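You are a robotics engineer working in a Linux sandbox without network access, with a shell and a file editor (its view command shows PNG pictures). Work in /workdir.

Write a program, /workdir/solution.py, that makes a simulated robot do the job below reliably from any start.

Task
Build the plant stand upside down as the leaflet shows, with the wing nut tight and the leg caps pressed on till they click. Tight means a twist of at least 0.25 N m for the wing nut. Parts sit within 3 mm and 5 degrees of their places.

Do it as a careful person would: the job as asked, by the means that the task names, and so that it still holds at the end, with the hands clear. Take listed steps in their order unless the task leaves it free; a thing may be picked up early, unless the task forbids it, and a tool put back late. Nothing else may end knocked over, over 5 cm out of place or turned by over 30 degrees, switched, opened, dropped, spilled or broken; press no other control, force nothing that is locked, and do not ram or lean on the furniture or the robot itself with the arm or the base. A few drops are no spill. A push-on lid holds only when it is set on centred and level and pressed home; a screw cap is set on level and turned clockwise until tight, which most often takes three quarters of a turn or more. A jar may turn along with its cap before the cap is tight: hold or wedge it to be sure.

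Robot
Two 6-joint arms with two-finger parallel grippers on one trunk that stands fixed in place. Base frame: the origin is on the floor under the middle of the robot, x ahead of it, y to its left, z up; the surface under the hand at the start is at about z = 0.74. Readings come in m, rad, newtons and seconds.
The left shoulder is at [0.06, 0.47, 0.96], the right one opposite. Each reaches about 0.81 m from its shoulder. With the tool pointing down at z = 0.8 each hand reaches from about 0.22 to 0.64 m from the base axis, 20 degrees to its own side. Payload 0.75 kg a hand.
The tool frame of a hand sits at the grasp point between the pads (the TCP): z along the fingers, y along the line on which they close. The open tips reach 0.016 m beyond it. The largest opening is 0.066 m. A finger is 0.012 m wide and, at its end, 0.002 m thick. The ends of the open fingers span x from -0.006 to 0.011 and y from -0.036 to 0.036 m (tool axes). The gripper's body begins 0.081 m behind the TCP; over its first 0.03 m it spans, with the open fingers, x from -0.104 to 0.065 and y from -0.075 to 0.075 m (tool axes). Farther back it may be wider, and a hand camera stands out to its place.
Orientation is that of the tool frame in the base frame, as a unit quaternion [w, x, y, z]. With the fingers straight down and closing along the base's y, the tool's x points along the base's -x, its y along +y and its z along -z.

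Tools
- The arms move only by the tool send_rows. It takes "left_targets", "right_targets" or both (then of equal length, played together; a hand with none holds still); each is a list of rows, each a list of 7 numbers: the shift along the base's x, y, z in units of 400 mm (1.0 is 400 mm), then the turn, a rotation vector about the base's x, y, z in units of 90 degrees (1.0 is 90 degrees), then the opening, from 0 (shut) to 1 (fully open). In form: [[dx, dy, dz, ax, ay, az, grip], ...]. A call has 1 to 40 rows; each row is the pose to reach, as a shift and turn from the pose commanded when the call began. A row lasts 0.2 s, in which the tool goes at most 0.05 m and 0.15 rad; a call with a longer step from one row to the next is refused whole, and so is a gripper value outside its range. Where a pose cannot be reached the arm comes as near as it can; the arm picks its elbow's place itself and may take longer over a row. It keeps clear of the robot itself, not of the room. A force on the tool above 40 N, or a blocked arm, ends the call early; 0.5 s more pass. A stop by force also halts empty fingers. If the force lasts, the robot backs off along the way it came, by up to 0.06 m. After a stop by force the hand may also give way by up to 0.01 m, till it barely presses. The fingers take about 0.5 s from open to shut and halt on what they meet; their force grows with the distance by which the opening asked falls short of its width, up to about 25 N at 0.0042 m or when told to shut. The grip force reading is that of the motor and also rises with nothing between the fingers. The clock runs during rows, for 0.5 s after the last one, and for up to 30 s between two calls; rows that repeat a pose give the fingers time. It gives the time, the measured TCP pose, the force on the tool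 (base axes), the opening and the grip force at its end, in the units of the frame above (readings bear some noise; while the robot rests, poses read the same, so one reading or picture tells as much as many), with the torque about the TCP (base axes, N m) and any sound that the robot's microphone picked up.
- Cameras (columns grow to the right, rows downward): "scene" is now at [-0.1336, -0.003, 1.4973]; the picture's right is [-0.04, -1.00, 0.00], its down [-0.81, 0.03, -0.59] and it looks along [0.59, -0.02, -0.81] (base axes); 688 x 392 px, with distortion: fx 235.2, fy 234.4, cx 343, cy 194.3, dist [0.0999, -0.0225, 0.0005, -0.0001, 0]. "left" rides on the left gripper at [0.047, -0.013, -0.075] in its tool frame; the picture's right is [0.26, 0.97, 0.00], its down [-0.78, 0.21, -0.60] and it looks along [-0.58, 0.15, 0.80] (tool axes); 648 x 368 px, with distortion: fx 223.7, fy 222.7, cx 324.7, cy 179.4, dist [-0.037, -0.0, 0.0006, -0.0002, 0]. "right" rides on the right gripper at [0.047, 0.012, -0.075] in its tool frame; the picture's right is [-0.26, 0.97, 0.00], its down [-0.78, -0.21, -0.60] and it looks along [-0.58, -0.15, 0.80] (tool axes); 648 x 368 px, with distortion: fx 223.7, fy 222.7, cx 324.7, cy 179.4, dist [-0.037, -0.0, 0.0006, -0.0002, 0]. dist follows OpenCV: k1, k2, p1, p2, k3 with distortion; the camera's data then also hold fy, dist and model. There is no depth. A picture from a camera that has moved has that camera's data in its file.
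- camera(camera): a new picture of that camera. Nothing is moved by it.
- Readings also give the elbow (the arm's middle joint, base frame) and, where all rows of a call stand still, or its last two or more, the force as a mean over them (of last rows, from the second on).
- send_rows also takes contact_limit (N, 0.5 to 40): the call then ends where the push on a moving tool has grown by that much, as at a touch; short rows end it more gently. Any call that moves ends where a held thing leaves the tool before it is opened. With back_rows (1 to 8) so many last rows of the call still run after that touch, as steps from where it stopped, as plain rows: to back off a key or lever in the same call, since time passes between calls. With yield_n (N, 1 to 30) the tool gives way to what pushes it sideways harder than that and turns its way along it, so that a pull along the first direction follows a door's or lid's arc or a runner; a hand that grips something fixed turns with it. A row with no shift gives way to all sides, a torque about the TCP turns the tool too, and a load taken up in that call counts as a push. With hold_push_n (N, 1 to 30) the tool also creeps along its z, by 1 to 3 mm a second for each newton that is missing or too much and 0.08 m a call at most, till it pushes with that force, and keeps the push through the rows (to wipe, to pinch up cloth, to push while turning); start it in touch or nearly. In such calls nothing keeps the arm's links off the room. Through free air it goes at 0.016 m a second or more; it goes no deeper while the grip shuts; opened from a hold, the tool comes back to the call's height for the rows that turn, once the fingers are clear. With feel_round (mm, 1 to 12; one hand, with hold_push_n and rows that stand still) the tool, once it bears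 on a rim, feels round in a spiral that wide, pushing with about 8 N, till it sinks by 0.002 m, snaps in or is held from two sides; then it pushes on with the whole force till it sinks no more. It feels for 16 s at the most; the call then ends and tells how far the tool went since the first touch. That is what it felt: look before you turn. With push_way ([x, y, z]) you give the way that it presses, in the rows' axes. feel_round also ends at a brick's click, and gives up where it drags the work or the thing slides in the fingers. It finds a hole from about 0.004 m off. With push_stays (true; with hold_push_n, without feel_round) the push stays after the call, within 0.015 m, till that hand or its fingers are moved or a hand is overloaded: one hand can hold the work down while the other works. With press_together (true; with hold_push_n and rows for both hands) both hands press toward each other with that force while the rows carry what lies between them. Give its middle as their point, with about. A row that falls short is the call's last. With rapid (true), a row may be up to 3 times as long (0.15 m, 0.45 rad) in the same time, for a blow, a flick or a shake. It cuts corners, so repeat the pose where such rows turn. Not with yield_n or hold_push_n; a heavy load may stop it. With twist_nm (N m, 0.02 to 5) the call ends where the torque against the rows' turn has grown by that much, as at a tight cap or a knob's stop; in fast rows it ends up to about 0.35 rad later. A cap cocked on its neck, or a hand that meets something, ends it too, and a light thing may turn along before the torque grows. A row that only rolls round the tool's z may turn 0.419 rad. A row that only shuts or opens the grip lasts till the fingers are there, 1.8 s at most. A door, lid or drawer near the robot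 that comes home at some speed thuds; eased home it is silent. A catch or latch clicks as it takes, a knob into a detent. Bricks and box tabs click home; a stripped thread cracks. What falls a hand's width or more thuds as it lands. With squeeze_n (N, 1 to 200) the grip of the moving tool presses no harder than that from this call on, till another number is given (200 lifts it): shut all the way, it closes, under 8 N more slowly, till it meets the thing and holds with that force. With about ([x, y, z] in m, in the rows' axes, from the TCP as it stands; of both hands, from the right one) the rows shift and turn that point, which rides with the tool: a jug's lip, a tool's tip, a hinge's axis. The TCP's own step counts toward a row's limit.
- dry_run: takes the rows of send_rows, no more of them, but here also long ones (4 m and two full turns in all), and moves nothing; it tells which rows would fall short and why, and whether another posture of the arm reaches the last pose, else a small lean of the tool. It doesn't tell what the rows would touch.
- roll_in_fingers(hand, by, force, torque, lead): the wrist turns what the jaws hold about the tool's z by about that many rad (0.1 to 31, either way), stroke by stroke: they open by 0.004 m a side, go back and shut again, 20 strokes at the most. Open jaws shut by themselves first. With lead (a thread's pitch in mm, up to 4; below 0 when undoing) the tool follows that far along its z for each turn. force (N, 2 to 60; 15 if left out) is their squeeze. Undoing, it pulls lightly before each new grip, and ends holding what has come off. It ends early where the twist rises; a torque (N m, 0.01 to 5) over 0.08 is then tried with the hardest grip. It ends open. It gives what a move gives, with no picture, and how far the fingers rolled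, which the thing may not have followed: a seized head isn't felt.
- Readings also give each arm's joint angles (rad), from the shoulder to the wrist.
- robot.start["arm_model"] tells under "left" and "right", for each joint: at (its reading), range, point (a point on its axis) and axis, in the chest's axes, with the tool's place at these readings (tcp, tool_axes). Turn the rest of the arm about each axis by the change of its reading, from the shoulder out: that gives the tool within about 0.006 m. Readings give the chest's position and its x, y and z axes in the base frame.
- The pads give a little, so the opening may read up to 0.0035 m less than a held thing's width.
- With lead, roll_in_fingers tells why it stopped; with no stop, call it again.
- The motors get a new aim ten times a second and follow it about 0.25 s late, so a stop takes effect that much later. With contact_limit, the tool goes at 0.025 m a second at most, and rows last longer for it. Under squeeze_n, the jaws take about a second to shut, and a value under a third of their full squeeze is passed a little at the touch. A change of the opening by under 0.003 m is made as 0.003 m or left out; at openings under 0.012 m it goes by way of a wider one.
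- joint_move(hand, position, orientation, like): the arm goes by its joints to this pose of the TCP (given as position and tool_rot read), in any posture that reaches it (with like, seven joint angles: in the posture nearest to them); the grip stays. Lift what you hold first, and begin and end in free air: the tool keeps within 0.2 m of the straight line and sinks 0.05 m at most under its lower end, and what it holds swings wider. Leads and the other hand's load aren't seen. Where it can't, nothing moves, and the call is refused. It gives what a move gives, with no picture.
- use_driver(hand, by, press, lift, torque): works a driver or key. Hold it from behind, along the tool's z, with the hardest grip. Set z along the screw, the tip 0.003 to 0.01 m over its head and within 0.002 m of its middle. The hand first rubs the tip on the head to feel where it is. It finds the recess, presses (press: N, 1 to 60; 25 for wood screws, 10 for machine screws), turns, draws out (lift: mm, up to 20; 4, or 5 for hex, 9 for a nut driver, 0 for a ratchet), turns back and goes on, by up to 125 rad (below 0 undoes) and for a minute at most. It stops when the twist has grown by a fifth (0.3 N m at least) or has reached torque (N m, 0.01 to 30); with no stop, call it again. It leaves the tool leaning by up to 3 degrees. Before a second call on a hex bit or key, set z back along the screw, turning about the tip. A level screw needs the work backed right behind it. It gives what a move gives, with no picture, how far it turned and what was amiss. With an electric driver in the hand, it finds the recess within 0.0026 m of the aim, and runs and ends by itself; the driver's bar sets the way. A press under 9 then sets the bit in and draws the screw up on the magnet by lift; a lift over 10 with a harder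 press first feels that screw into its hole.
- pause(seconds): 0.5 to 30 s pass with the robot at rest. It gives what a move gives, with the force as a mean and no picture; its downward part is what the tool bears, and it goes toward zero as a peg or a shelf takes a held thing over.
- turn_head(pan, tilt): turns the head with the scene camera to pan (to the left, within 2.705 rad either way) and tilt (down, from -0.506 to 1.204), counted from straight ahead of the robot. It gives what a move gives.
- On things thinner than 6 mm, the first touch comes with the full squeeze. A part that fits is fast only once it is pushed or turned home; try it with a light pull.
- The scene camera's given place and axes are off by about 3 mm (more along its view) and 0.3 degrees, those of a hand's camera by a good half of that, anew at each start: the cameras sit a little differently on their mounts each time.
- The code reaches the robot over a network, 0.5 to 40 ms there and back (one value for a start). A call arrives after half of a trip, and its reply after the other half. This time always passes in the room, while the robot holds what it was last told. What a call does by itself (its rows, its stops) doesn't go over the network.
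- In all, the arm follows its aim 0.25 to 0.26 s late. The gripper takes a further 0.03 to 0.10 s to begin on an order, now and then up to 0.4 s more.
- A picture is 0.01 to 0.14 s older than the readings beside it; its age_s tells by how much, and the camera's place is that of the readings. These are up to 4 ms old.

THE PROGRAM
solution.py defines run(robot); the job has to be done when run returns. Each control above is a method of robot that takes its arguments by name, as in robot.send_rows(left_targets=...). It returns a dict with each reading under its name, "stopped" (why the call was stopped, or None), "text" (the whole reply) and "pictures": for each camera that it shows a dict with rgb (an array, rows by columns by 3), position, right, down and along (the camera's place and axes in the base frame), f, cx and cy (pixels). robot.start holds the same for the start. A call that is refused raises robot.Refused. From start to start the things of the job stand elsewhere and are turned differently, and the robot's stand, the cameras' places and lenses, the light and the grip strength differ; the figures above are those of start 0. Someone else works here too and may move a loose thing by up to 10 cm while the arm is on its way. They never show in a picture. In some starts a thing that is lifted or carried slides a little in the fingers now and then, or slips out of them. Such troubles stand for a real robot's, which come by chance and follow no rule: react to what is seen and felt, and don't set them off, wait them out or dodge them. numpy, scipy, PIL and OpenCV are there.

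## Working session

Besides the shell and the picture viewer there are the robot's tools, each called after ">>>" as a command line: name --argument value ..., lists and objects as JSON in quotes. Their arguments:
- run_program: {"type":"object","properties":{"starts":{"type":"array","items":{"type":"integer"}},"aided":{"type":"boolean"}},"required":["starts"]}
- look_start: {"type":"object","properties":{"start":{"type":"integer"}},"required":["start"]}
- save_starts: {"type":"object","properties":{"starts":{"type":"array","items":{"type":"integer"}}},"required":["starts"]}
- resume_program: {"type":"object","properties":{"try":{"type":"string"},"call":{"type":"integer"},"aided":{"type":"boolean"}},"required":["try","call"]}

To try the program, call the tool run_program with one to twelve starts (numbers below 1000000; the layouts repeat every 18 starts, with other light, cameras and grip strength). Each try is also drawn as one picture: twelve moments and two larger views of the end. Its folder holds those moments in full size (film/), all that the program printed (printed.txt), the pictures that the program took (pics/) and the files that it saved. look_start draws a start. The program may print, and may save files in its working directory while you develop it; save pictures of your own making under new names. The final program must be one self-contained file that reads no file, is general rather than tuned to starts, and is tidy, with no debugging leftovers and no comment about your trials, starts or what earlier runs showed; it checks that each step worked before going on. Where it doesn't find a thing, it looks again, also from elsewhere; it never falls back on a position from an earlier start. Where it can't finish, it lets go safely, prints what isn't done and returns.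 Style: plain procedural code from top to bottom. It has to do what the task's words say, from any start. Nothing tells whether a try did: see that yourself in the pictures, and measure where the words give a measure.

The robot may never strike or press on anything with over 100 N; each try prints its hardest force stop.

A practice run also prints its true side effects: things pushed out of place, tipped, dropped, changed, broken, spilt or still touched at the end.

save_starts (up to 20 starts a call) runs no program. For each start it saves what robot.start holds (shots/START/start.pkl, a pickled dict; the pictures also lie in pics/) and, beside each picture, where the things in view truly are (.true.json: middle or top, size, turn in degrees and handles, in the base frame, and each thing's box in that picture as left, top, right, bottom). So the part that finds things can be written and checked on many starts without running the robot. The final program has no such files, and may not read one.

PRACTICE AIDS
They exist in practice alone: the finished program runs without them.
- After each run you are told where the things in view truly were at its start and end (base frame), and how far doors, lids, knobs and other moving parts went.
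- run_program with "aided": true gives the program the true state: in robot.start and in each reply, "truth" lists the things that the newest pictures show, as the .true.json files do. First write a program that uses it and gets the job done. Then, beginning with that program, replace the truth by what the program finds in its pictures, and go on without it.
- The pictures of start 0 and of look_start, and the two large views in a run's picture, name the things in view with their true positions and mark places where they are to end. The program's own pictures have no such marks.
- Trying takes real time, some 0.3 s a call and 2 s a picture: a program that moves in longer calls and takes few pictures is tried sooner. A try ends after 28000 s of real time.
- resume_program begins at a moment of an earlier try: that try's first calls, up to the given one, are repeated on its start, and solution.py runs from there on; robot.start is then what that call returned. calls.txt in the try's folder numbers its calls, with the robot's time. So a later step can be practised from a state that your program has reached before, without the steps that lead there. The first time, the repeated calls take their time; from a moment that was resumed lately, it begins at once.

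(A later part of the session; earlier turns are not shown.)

```bash
cd /workdir; wc -l src/*.py; cat src/p9_build.py
```

```text
    44 src/dbg.py
   158 src/p1_geometry.py
   210 src/p2_models.py
   188 src/p3_vision.py
   172 src/p4_motion.py
   151 src/p5_ways.py
   121 src/p6_look.py
   280 src/p7_survey.py
   484 src/p8_handle.py
   578 src/p9_build.py
    26 src/xbody.py
    37 src/xdrop.py
    29 src/xlook.py
     4 src/xplan.py
     8 src/xrun.py
  2490 total
# ---------------------------------------------------------------- setting a part on the stand
# A seat is a part's pose in the frame of the top. The entry is the height above its seat at
# which a part first meets the pins, the stud or the post.

DISC_SEAT, NUT_SEAT, CAP_SEAT = PLATE_THICK, PLATE_THICK + HUB_HEIGHT, POST_HEIGHT - 0.0143
ENTRY = dict(leg=PIN_HEIGHT, disc=STUD_HEIGHT - DISC_SEAT, nut=STUD_HEIGHT - NUT_SEAT, cap=POST_HEIGHT - CAP_SEAT)
FOCUS = dict(leg=np.array([0.038, 0.038, 0.0]), disc=np.zeros(3), nut=np.zeros(3), cap=np.zeros(3))


def sight_error(view, model, pose, others, focus):
    """How well a fit in this view would place the focus sideways."""
    points, _, normals = visible_edges(view, model, pose, others)
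    slopes = edge_slopes(view, pose, points, normals)
    spread = np.linalg.inv(slopes.T @ slopes + trust(0.005, 0.005, 0.003, 0.02, 0.02, 0.05))
    effect = np.c_[np.eye(3), np.cross(np.eye(3), focus).T][:2]
    return np.sqrt(np.trace(effect @ spread @ effect.T))


def seat_costs(job, arm, kind, seats, grasps):
    """What it costs to bring a part to each seat with each grasp."""
    top = job["top"]
    poses = (top["pose"] @ seats)[:, None] @ grasps
    blocks = [(top["model"]["boxes"], top["pose"]), TRUNK] + job["fixtures"]
    costs = hand_costs(arm, blocks, poses.reshape(-1, 4, 4), WIDTH[kind]).reshape(poses.shape[:2])
    costs[~reachable(arm, shifted(poses, UP * (ENTRY[kind] + 0.018)), 0.01)] = np.inf
    if kind == "leg":
        view = dict(arm["lens"], blind=finger_mask(arm["lens"], arm["mount"], WIDTH[kind]))
        for k, j in zip(*np.nonzero(np.isfinite(costs))):
            torque = gravity_torque(arm["hand"], backward(arm["hand"], poses[k, j]), burden_of(kind, grasps[j]))[1]
            leg, stand = inverse(grasps[j] @ arm["mount"]), inverse(shifted(poses[k, j], UP * 0.016) @ arm["mount"]) @ top["pose"]
            error = np.hypot(sight_error(view, MODELS[kind], leg, (), FOCUS[kind]),
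                             sight_error(view, top["model"], stand, [(MODELS[kind]["solids"], leg)], place_of(seats[k], FOCUS[kind])))
            costs[k, j] += error / 0.0004 + 1.2 * max(0, torque - SHOULDER_STRENGTH + 0.4) + 6 * max(0, np.arccos(-grasps[j, 2, 2]) - 0.2)
            note("   option", j % 4, round(PITCHES[j // 4], 2), "torque", round(torque, 1), "sight", mm(error), round(costs[k, j], 2)) if VERBOSE else 0  #D
    return costs


def misfit(kind, place, pose):
    """Shift and turn of a part's focus away from its place."""
    focus = frame(np.eye(3), FOCUS[kind])
    return difference(place @ focus, pose @ focus)


def sight_seat(job, arm, seat, model):
    """Where the held part belongs, as the hand camera sees it now. Round parts may keep their turn."""
    view, kind = hand_view(job, arm), arm["load"]["kind"]
    if not check_hold(job, arm, view) or np.linalg.norm(arm["hold"][:3, 2] - arm["grasp"][2, :3]) > 0.22:
        raise Setback("the %s does not sit well in the fingers" % kind)
    place = see_again(job, view, job["top"], model) @ seat
    return place @ upright(0, 0, 0, yaw_of(inverse(place) @ held_pose(arm))) if kind in ("disc", "nut") else place


def align(job, arm, seat, model, offset):
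    """Steer the held part to just above its entry; gives its place."""
    kind = arm["load"]["kind"]
    arm["burden"] = burden_of(kind, inverse(arm["hold"]))
    for look in range(8):
        place = shifted(sight_seat(job, arm, seat, model), offset)
        above = shifted(place, UP * (ENTRY[kind] + 0.004))
        error = misfit(kind, above, held_pose(arm))
        note("  align", look, mm(error)) if VERBOSE else 0  #D
        if np.linalg.norm(error * (1, 1, 0.12, 0.012, 0.012, 0.05 if kind == "leg" else 0.015)) < 0.0006 + 0.0001 * look:
            note("  aligned", look, mm(error), "call", job["calls"])  #D
            return place
        goal, focus = above @ inverse(arm["hold"]), place_of(arm["hold"], FOCUS[kind])
        if error[2] < -0.002:
            settle(job, arm, shifted(tool_pose(arm), -UP * error[2]), focus)
        settle(job, arm, goal, focus, 0.0005)
    raise Setback("the %s cannot be lined up with its place" % kind)


def bear_down(job, arm, goal, focus, push):
    """Move toward a goal while pushing down with this force."""
    mass, centre = burden_of(arm["load"]["kind"], inverse(arm["hold"]))
    arm["burden"] = (mass - push / 9.81, centre)
    steer(job, arm, goal, focus, free=False)


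def sink(job, arm, place, height, hardest):
    """Lower the held part to this height over its place; where it sticks, push a little harder."""
    goal, focus, push = place @ inverse(arm["hold"]), place_of(arm["hold"], FOCUS[arm["load"]["kind"]]), 0
    now = (place_of(tool_pose(arm), focus) - place_of(goal, focus))[2]
    trace = []  #D
    while now > height + 0.0007 and push <= hardest:
        bear_down(job, arm, shifted(goal, UP * max(now - 0.003, height - 0.0015)), focus, push)
        before, now = now, (place_of(tool_pose(arm), focus) - place_of(goal, focus))[2]
        trace.append("%d:%.1f" % (push, 1000 * now))  #D
        push = 0 if before - now > 0.0012 else push + 3
    note("  sink", *trace)  #D


def insert(job, arm, seat, model, depth):
    """Line the held part up and lower it till it is this deep in; if it lands on the rim, lift it and try again."""
    kind = arm["load"]["kind"]
    for trial in range(5):
        offset = 0.0007 * about(2, 2.1 * trial)[:, 0] * (trial > 1)
        place = align(job, arm, seat, model, offset)
        sink(job, arm, place, ENTRY[kind] - depth - 0.002, 6)
        place = sight_seat(job, arm, seat, model)
        error = misfit(kind, place, held_pose(arm))
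        note("  in", mm(error))  #D
        if error[2] < ENTRY[kind] - depth and np.hypot(*error[:2]) < 0.0035 and np.hypot(*error[3:5]) < 0.06:
            return place
    raise Setback("the %s does not go on" % kind)


def bring(job, arm, kind, seats, grasps, more_costs=0):
    """Fetch a part and carry it over one of these seats, which is returned."""
    costs = seat_costs(job, arm, kind, seats, grasps) + more_costs
    grasp = fetch(job, arm, kind, grasps, costs.min(0), job["top"]["pose"] @ seats[0])
    seat = seats[costs[:, grasp].argmin()]
    goal = shifted(job["top"]["pose"] @ seat, UP * (ENTRY[kind] + 0.017)) @ inverse(arm["hold"])
    note(" bring", arm["hand"], kind, "cost", round(costs[:, grasp].min(), 2), "torque", round(gravity_torque(arm["hand"], backward(arm["hand"], goal), arm["burden"])[1], 1), "r", round(np.linalg.norm((goal[:3, 3] - SHOULDER[arm["hand"]])[:2]), 3))  #D
    if kind != "leg" or apart(held_pose(arm), job["top"]["pose"] @ seat) > 0.015:
        travel(job, arm, goal)
    return seat


def build_in(job, thing, seat):
    job["things"] = [other for other in job["things"] if other is not thing]
    job["top"]["model"] = joined_model(job["top"]["model"], placed_model(thing["model"], seat))
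    job["built"].append((thing["kind"], seat))


def inspect(job, arm, thing, seat):
    """Look how far the part that was let go is from its seat."""
    view, kind = hand_view(job, arm), thing["kind"]
    stand = see_again(job, view, job["top"])
    fit = max((fit_resting(job, view, thing, pose, 2) for pose in (stand @ seat, thing["pose"])), key=merit)
    note(" inspect", kind, fit["count"], round(fit["share"], 2), mm(misfit(kind, stand @ seat, fit["pose"])), "call", job["calls"])  #D
    if not convincing(fit):
        thing["dropped"] = True
        lose(thing)
        raise Setback("the %s is not in its place" % kind)
    thing["pose"] = fit["pose"]
    return misfit(kind, stand @ seat, fit["pose"])


def confirm(job, arm, thing, seat):
    error = inspect(job, arm, thing, seat)
    if np.abs(error[:3]).max() > 0.0022 or np.hypot(*error[3:5]) > 0.045:
        raise Setback("the %s is not right down" % thing["kind"])
    build_in(job, thing, seat)


# ---------------------------------------------------------------- getting ready

def get_bearings(job):
    """Find the table and all parts, and calibrate both arms."""
    if job["table"] is None or job["top"]["pose"] is None:
        view = scene_view(job)
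        find_table(job, view)
        find_fixtures(job, view)
        find_things(job, view, ("top", "leg", "disc"))
    find_missing(job, ["top"])
    for hand in HANDS:
        if not job[hand]["calibrated"]:
            calibrate_arm(job, job[hand])
    find_missing(job, list(PATCHES))


def share_out(top_pose):
    """Hand, seat and reach for each corner: two to an arm, the right arm's and the farther one first."""
    reach = {hand: [np.linalg.norm(((top_pose @ seat)[:3, 3] - SHOULDER[hand])[:2]) for seat in SEATS] for hand in HANDS}
    order = np.argsort(np.subtract(reach["right"], reach["left"]))
    return [(hand, SEATS[k], reach[hand][k]) for hand, corners in (("right", order[:2]), ("left", order[2:]))
            for k in sorted(corners, key=lambda k: -reach[hand][k])]


def site_cost(job, pose, spare, hands):
    """The longest reach to a corner, above all of the hands that the site is for. The top has to be
    on the table, and the left hand has to be able to stand upright over the stud."""
    over_stud = frame(pointing_down(0), pose[:3, 3] + UP * 0.065)
    elbow = backward("left", over_stud)[2] - job["left"]["offsets"][2]
    if "left" in hands and elbow < JOINT_LOW[2] + 0.04 + 10 * spare:
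        return np.inf
    if inside_table(job, apply(pose, box_corners(MODELS["top"]["boxes"][0]))).min() < spare - 0.025:
        return np.inf
    return max(0.53 if hands == HANDS else 0.565, *[reach - 0.08 * (hand not in hands) for hand, _, reach in share_out(pose)])


def swept(way):
    """The room that the top takes along a way through these poses."""
    return [surroundings(nudged(start, difference(start, end) * share), TOP_HALF)
            for start, end in zip(way, way[1:]) for share in np.linspace(0, 1, 2 + int(apart(start, end) / 0.025 + abs(difference(start, end)[5]) / 0.12))]


def in_the_way(job, way):
    things = [thing for thing in job["things"] if thing is not job["top"] and thing["pose"] is not None and thing["pose"][2, 3] < TABLE + 0.015]
    points = np.array([apply(thing["pose"], np.resize(thing["model"]["points"], MODELS["leg"]["points"].shape)) for thing in things])
    return [thing for thing, gap in zip(things, clearance(swept(way), points)) if gap < (0.01 if thing["kind"] == "leg" else 0.022)] if things else []


def way_through(start, places, turn):
    """Poses of the top along a way. The stud turns it only as it slides, so a long turn takes extra strokes to and fro."""
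    while True:
        gone = np.cumsum(np.linalg.norm(np.diff([start[:3, 3]] + places, axis=0), axis=1)) + 1e-6
        if abs(turn) < 2 * gone[-1]:
            return [start] + [upright(*place, yaw_of(start) + turn * share) for place, share in zip(places, gone / gone[-1])]
        places = places + [places[-1] + (0.05, 0, 0), places[-1]]


def best_way(job, immovable, hands):
    """A straight or angled way for the top to a good site, with few things to clear off; None if it may stay."""
    start = job["top"]["pose"]
    if hands != HANDS and site_cost(job, start, 0, hands) < 0.595:
        return None
    skew = (yaw_of(start) + np.pi / 4) % (np.pi / 2) - np.pi / 4
    turns = [0] if abs(skew) < 0.2 or job["built"] else [0, -skew]
    sites = [upright(x, y, start[2, 3], yaw_of(start) + turn) for x in np.arange(0.35, 0.52, 0.01) for y in np.arange(-0.08, 0.15, 0.01) for turn in turns]
    costs = np.array([site_cost(job, site, 0.012, hands) + 0.05 * apart(site, start) + 0.02 * abs(difference(site, start)[5]) for site in sites])
    best = site_cost(job, start, 0, hands) - 0.018, None
    for k in np.argsort(costs)[:80]:
        here, there = start[:3, 3], sites[k][:3, 3]
        for bends in ([], [here + (there - here) * (1, 0, 0)], [here + (there - here) * (0, 1, 0)]):
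            way, cost = way_through(start, bends + [there], difference(start, sites[k])[5]), costs[k] + 0.002 * len(bends)
            if cost < best[0]:
                cost += sum(np.inf if any(thing is other for other in immovable) else 0.008 for thing in in_the_way(job, way))
                best = min(best, (cost, way), key=lambda option: option[0])
    if np.isinf(best[0]):
        raise Setback("the way for the top cannot be cleared")
    return best[1]


def place_top(job, hands=HANDS):
    """Draw the top by its stud to where these hands can work on it."""
    top, immovable = job["top"], []
    for _ in range(10):
        find_missing(job, ["top"])
        way = best_way(job, immovable, hands)
        if way is None:
            return
        blockers = in_the_way(job, way)
        note("site", way[-1][:2, 3], len(way), round(site_cost(job, way[-1], 0.012, hands), 3), "now", round(site_cost(job, top["pose"], 0, hands), 3), [thing["kind"] for thing in blockers])  #D
        if blockers:
            if not any(put_aside(job, thing, swept(way) + [surroundings(way[-1], TOP_HALF + 0.04)]) for thing in blockers):
                immovable += blockers[:1]
            continue
        costs = [pick_costs(job, job[hand], top, GRASPS["top"])
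                 + sum(hand_costs(job[hand], obstacles(job, [top]), pose @ GRASPS["top"], WIDTH["top"]) for pose in way[1:]) for hand in HANDS]
        if np.isinf(costs).all():
            clear_round(job, nearer_arm(job, top["pose"][:3, 3]), top)
            continue
        which, grasp = np.unravel_index(np.argmin(costs), np.shape(costs))
        arm = job[HANDS[which]]
        take_hold(job, arm, top, GRASPS["top"][grasp])
        for pose in way[1:]:
            slide(job, arm, pose)
        let_go(job, arm)
        see_again(job, hand_view(job, arm), top)
    raise Setback("the top does not stay in its place")


def gather_parts(job):
    """While the top is still bare, move the parts that the growing stand would put out of reach."""
    for _ in range(8):
        take_stock(job, list(PATCHES))
        blocks = obstacles(job) + [(MODELS["leg"]["boxes"], job["top"]["pose"] @ seat) for seat in SEATS]
        near = [thing for thing in job["things"][1:] if is_by_stand(job, thing, 0.12)]
        near = [thing for thing in near if np.isinf(pick_costs(job, owner(job, thing), thing, GRASPS[thing["kind"]], blocks)).all()
                and not (thing["kind"] == "cap" and owner(job, thing) is job["left"] and thing["pose"][1, 3] < 0)]
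        if not near:
            return
        if not put_aside(job, near[0], by_stand(job, 0.01 if near[0]["kind"] == "leg" else 0.06)):
            clear_round(job, owner(job, near[0]), near[0])


def share_caps(job):
    """Give the left arm two caps while the bare top can serve to pass them over."""
    left, grasps = job["left"], GRASPS["cap"][np.abs(GRASPS["cap"][:, 2, 2]) > 0.999]
    for _ in range(8):
        take_stock(job, ["top", "cap"])
        caps = sorted(loose(job, "cap"), key=lambda cap: reach_to(left, cap))[:2]
        far = [cap for cap in caps if pick_costs(job, left, cap, GRASPS["cap"]).min() > 0.8 and reach_to(left, cap) > 0.55]
        near = [cap for cap in caps if reach_to(left, cap) > 0.55 or is_by_stand(job, cap, 0.06)]
        if far:
            if not relocate(job, job["right"], far[0], left, GRASPS["cap"][np.abs(GRASPS["cap"][:, 2, 2]) > 0.98]):
                make_ready(job, job["right"], far[0], grasps)
        elif near:
            if not relocate(job, left, near[0], left, grasps, by_stand(job, 0.05)):
                make_ready(job, left, near[0], grasps)
        else:
            return
    raise Setback("the caps cannot be shared out")


# ---------------------------------------------------------------- the steps of the leaflet

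def next_corner(job, kind):
    """The arm and the leg's seat at the next corner that lacks a part of this kind."""
    done = [seat for built, seat in job["built"] if built == kind]
    return next((job[hand], seat) for hand, seat, _ in share_out(job["top"]["pose"]) if all(apart(seat, other) > 0.01 for other in done))


def fit_leg(job):
    place_top(job, ("right",) if len(job["built"]) < 2 else ("left",))
    arm, seat = next_corner(job, "leg")
    bring(job, arm, "leg", seat[None], GRASPS["leg"])
    leg = arm["load"]
    sink(job, arm, insert(job, arm, seat, None, 0.003), 0, 6)
    let_go(job, arm)
    confirm(job, arm, leg, seat)


def fit_disc(job):
    place_top(job, ("left",))
    arm, grasps = job["left"], GRASPS["disc"][np.abs(GRASPS["disc"][:, 2, 2]) > 0.95]
    seat = bring(job, arm, "disc", upright(0, 0, DISC_SEAT, ALL_ROUND), grasps)
    disc = arm["load"]
    sink(job, arm, insert(job, arm, seat, None, 0.004), 0, 6)
    let_go(job, arm)
    confirm(job, arm, disc, upright(0, 0, DISC_SEAT))


def roll(job, arm, angle):
    """Turn the wrist alone to this angle. The nut shifts a little in the fingers, which may stop the call."""
    try:
        send_aims(job, arm, [np.r_[arm["aim"][:5], angle]])
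    except Setback as setback:
        note("  roll", setback, arm["opening"])  #D
        if arm["opening"] < 0.012:
            raise


def start_nut(job, arm):
    """Set the nut on the stud, give it nearly a turn, and try with a light pull whether the thread has taken."""
    seats = upright(0, 0, NUT_SEAT, np.arange(48) * np.pi / 24)
    rolls = backward("left", (job["top"]["pose"] @ seats)[:, None] @ SCREWING_GRASPS)[..., 5] - arm["offsets"][5]
    seat = bring(job, arm, "nut", seats, SCREWING_GRASPS, np.abs(rolls + 2.7))
    for trial in range(4):
        sink(job, arm, align(job, arm, seat, None, 0.0007 * about(2, 2.1 * trial)[:, 0] * (trial > 0)), ENTRY["nut"] - 0.001, 3)
        arm["burden"] = (-0.25, TIP)
        follow(job, arm, [true_joints(arm)], free=False)
        for _ in range(3):
            if arm["joints"][5] < 2.7:
                roll(job, arm, 2.9)
        height, arm["burden"] = tool_pose(arm)[2, 3], (0.25, TIP)
        steer(job, arm, shifted(tool_pose(arm), UP * 0.003), TIP, free=False)
        note("  pull", mm(tool_pose(arm)[2, 3] - height), "op", arm["opening"])  #D
        if not holding(arm) and arm["opening"] < 0.012:
            raise Setback("the nut has slipped")
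        if tool_pose(arm)[2, 3] < height + 0.0025:
            arm["load"].update(pose=levelled(held_pose(arm), TABLE + TOP_THICK + STUD_HEIGHT - 0.001), threaded=True)
            arm.update(load=None, burden=NO_BURDEN)
            follow(job, arm, [true_joints(arm)], free=False)
            return
        raise_load(job, arm, 0.006)
        roll(job, arm, -2.7)
    raise Setback("the thread does not take")


def sight_nut(job, arm, nut):
    """The nut's pose on the stud and its height over its seat."""
    view = hand_view(job, arm)
    stand, back = see_again(job, view, job["top"]), inverse(view["pose"])
    prior, others = trust(0.0003, 0.0003, 0.002, 0.005, 0.005, 0.3), neighbours(job, view, nut)
    for height in [(inverse(job["top"]["pose"]) @ nut["pose"])[2, 3], *np.linspace(NUT_SEAT + 0.002, STUD_HEIGHT, 3)]:
        trials = sweep(view, nut["model"], stand @ upright(0, 0, np.clip(height, NUT_SEAT, STUD_HEIGHT)), 0.003, ALL_ROUND / 2)[:3]
        fit = max((refine(view, nut["model"], back @ stand @ upright(0, 0, height + more, yaw_of(inverse(stand) @ trial)), prior, others)
                   for trial in trials for more in (0.001, -0.002)), key=merit)
        note("  nut", fit["count"], round(fit["share"], 2), mm((inverse(stand) @ view["pose"] @ fit["pose"])[:3, 3] - UP * NUT_SEAT), end=" ")  #D
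        if convincing(fit):
            on_stand = inverse(stand) @ view["pose"] @ fit["pose"]
            nut.update(pose=job["top"]["pose"] @ on_stand, threaded=True)
            return stand @ on_stand, on_stand[2, 3] - NUT_SEAT
    nut.update(threaded=False, dropped=True)
    lose(nut)
    raise Setback("the nut is not to be seen on the stud")


def look_at_stud(job, arm, nut):
    """A nut that was lost near the stud may well sit on it."""
    if nut["pose"] is None:
        nut["pose"] = job["top"]["pose"] @ upright(0, 0, STUD_HEIGHT, job["chance"].random() * np.pi)
    set_opening(job, arm, FULL_OPENING)
    travel(job, arm, backed(min(nut["pose"] @ SCREWING_GRASPS, key=lambda pose: abs(backward("left", pose)[5])), 0.02))
    try:
        sight_nut(job, arm, nut)
    except Setback:
        if nut["pose"] is not None:
            raise


def fit_nut(job):
    """Run the nut down in half turns, the last ones in small steps, till the wrist feels it tight."""
    arm, nut = job["left"], next(thing for thing in job["things"] if thing["kind"] == "nut")
    find_missing(job, ["top"])
    if nut["threaded"] or (nut["pose"] is None and np.linalg.norm((nut["last place"] - job["top"]["pose"][:3, 3])[:2]) < 0.02):
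        look_at_stud(job, arm, nut)
    if not nut["threaded"]:
        place_top(job, ("left",))
        start_nut(job, arm)
    for _ in range(24):
        set_opening(job, arm, FULL_OPENING)
        if arm["joints"][5] > 0:
            roll(job, arm, -0.5)
        seen, height = sight_nut(job, arm, nut)
        goals = seen @ SCREWING_GRASPS
        rolls = backward("left", goals)[:, 5] - arm["offsets"][5]
        first = np.argmin(rolls + 10 * (rolls < -2.9))
        goal = goals[first] @ frame(np.eye(3), (-0.0008, 0, -0.001))
        roll(job, arm, rolls[first])
        if np.linalg.norm((goal - tool_pose(arm))[:3, 3]) > 0.008:
            glide(job, arm, goal)
        settle(job, arm, goal, TIP * (0, 0, 1), 0.0007)
        set_opening(job, arm, 0)
        note("q5", round(arm["joints"][5], 2), "op", arm["opening"], end=" ")  #D
        while 0.012 < arm["opening"] < 0.026 and arm["aim"][5] < 2.85 and arm["twist"] < 0.5:
            roll(job, arm, min(2.9, arm["aim"][5] + (np.clip((0.53 - arm["twist"]) / 1.6, 0.05, 0.3) if height < 0.002 else 6)))
            note("%.2f/%.2f/%.1f" % (arm["joints"][5], arm["twist"], 1000 * arm["opening"]), end=" ") if arm["twist"] > 0.14 or height > 0.002 else 0  #D
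        note()  #D
        if arm["twist"] >= 0.5:
            follow(job, arm, [true_joints(arm)], free=False)
            set_opening(job, arm, FULL_OPENING)
            if sight_nut(job, arm, nut)[1] < 0.0015:
                glide(job, arm, backed(tool_pose(arm), HOVER))
                build_in(job, nut, inverse(job["top"]["pose"]) @ nut["pose"])
                return
    raise Setback("the nut does not get tight")


def press(job, arm, pushes):
    """Push straight down, harder and harder, till the click is heard."""
    for push in pushes:
        if "snap" not in job["heard"]:
            arm["burden"] = (-push / 9.81, TIP)
            steer(job, arm, shifted(tool_pose(arm), -UP * 0.002), TIP, free=False)
            note("  press", push, mm(place_of(tool_pose(arm), TIP)), arm["force"], job["heard"])  #D


def press_with_tips(job, arm, cap):
    """Press a cap that sits loose on its post with the shut fingertips."""
    goal = cap["pose"] @ upright(0, 0, CAP_HEIGHT) @ frame(inverse(cap["pose"])[:3, :3] @ tool_pose(arm)[:3, :3], np.zeros(3)) @ frame(np.eye(3), -TIP)
    set_opening(job, arm, 0.008)
    glide(job, arm, shifted(goal, UP * 0.005))
    settle(job, arm, shifted(goal, UP * 0.005))
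    press(job, arm, (3, 3, 6, 10, 15, 20, 24, 28, 32))
    arm["burden"] = NO_BURDEN
    glide(job, arm, backed(tool_pose(arm), HOVER))


def fit_cap(job):
    find_missing(job, ["top"])
    arm, corner = next_corner(job, "cap")
    model = joined_model(job["top"]["model"], dict(placed_model(MODELS["leg"], corner), solids=[], boxes=[]))
    seat = bring(job, arm, "cap", corner @ upright(0, 0, CAP_SEAT, QUARTERS), GRASPS["cap"])
    cap, job["heard"] = arm["load"], ""
    try:
        sink(job, arm, insert(job, arm, seat, model, 0.004), 0, 3)
        press(job, arm, (10, 15, 20, 24, 28))
        let_go(job, arm)
        if "snap" not in job["heard"]:
            inspect(job, arm, cap, seat)
            press_with_tips(job, arm, cap)
    except Setback:
        if "snap" not in job["heard"]:
            raise
        arm["load"] = None
    error = inspect(job, arm, cap, seat) if "snap" not in job["heard"] else np.zeros(6)
    note("  cap", mm(inspect(job, arm, cap, seat)))  #D
    if np.abs(error[:3]).max() > 0.001:
        raise Setback("the cap has not clicked")
    build_in(job, cap, seat)


# ---------------------------------------------------------------- the whole job

def put_back(job, arm):
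    """Set down what the hand holds, on a free spot if there is one. A cap may have been the wrong way up."""
    thing = arm["load"]
    thing["dropped"] |= thing["kind"] == "cap"
    if thing is job["top"] or lowest_of(thing, held_pose(arm)) < TABLE + 0.004:
        return let_go(job, arm)
    raise_load(job, arm, 0.015)
    thing["pose"] = held_pose(arm)
    rest = np.eye(4) if tilt_of(thing["pose"]) < 0.8 else shifted(thing["pose"], -UP * lowest_of(thing, thing["pose"]))
    grasps = np.array([inverse(arm["hold"]), arm["grasp"]])
    plan = choose_spot(job, arm, thing, grasps, np.array([0, 2]), rest, arm, grasps[:0], by_stand(job))
    if plan and not arm["stuck"]:
        arm["stuck"] = True
        set_down(job, arm, plan[1])
    else:
        sink(job, arm, shifted(thing["pose"], UP * (TABLE - lowest_of(thing, thing["pose"]))), 0, 6)
        let_go(job, arm)
        thing["dropped"] = True
    arm["stuck"] = False


def on_axis(job, pose, seats):
    """Whether a thing stands upright on the axis of one of these seats."""
    top = job["top"]["pose"]
    return top is not None and tilt_of(pose) < 0.15 and any(apart(pose, top @ seat) < 0.005 for seat in seats)


def look_below(job, arm):
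    """What has slipped out may lie right below the fingers, on its seat even; if not, it has to be looked for."""
    thing, pose, kind = arm["load"], held_pose(arm), arm["load"]["kind"]
    thing.update(dropped=thing is not job["top"], pose=pose)
    lose(thing)
    arm.update(load=None, burden=NO_BURDEN, stuck=False)
    open_and_leave(job, arm)
    view = hand_view(job, arm)
    fit = max((fit_resting(job, view, thing, shifted(pose, -UP * fall), 3) for fall in np.arange(0, 0.04, 0.006)), key=merit)
    note("  below", fit["count"], round(fit["share"], 2), mm(difference(pose, fit["pose"])))  #D
    seated = on_axis(job, fit["pose"], SEATS if kind in ("leg", "cap") else [np.eye(4)])
    landed = kind != "cap" and lowest_of(thing, fit["pose"]) < support_height(job, fit["pose"][:3, 3]) + 0.015
    if convincing(fit) and (seated or landed):
        thing.update(pose=at_rest(job, thing, fit["pose"]), dropped=kind not in ("top", "cap"), threaded=kind == "nut" and seated)


def free_hands(job):
    """After a setback: set down what is still held, and note what has slipped out."""
    for hand in HANDS:
        arm = job[hand]
        if arm["load"] and holding(arm):
            put_back(job, arm)
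        elif arm["load"]:
            look_below(job, arm)
        elif arm["grip"] == 0:
            arm["burden"] = NO_BURDEN
            open_and_leave(job, arm)


def attempt(job, step):
    """Take a step up to eight times; gives what stood in its way the last time, or None."""
    trouble = None
    for _ in range(8):
        note("==", step.__name__, "call", job["calls"], "t", round(time.process_time())); keep_state(job, step)  #D
        try:
            free_hands(job)
            step(job)
            return None
        except Setback as setback:
            trouble = setback
            note("SETBACK", setback, "call", job["calls"]); TROUBLES.append("%s %d: %s" % (step.__name__, job["calls"], setback))  #D
    return trouble


def withdraw(job):
    free_hands(job)
    for hand in HANDS:
        park(job, job[hand])


def begin(robot):
    kinds = ["top"] + 4 * ["leg"] + ["disc", "nut"] + 4 * ["cap"]
    things = [{"kind": kind, "model": MODELS[kind], "pose": None, "last place": np.array([0.4, 0.0, TABLE]),
               "seen before": False, "zone": [], "dropped": False, "threaded": False} for kind in kinds]
    job = dict(robot=robot, things=things, top=things[0], built=[], table=None, fixtures=[], heard="", chance=np.random.default_rng(0))
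    for hand in HANDS:
        job[hand] = dict(hand=hand, offsets=np.zeros(6), bias=np.zeros((2, 6)), mount=CAMERA_MOUNT[hand], calibrated=False,
                         parked=False, stuck=False, bumps=[], grip=1.0, width=0.0, load=None, burden=NO_BURDEN)
    take_readings(job, robot.start)
    for hand in HANDS:
        calibrate_mount(job[hand], robot.start["pictures"][hand])
        take_charge(job, job[hand])
    return job


STEPS = ([("finding the parts", get_bearings), ("placing the top", place_top), ("gathering the parts", gather_parts),
          ("sharing out the caps", share_caps)]
         + 4 * [("a leg", fit_leg)] + [("the disc", fit_disc), ("the wing nut", fit_nut)] + 4 * [("a cap", fit_cap)])


def run(robot):
    job = begin(robot)
    robot.turn_head(pan=0.0, tilt=0.95)
    job["calls"] += 1  #D
    for k, (_, step) in enumerate(STEPS):
        trouble = attempt(job, step)
        if trouble:
            print("Stopped, because %s. Not done: %s." % (trouble, ", ".join(name for name, _ in STEPS[k:])))
            break
    else:
        print("The stand is built.")
    attempt(job, withdraw)
```

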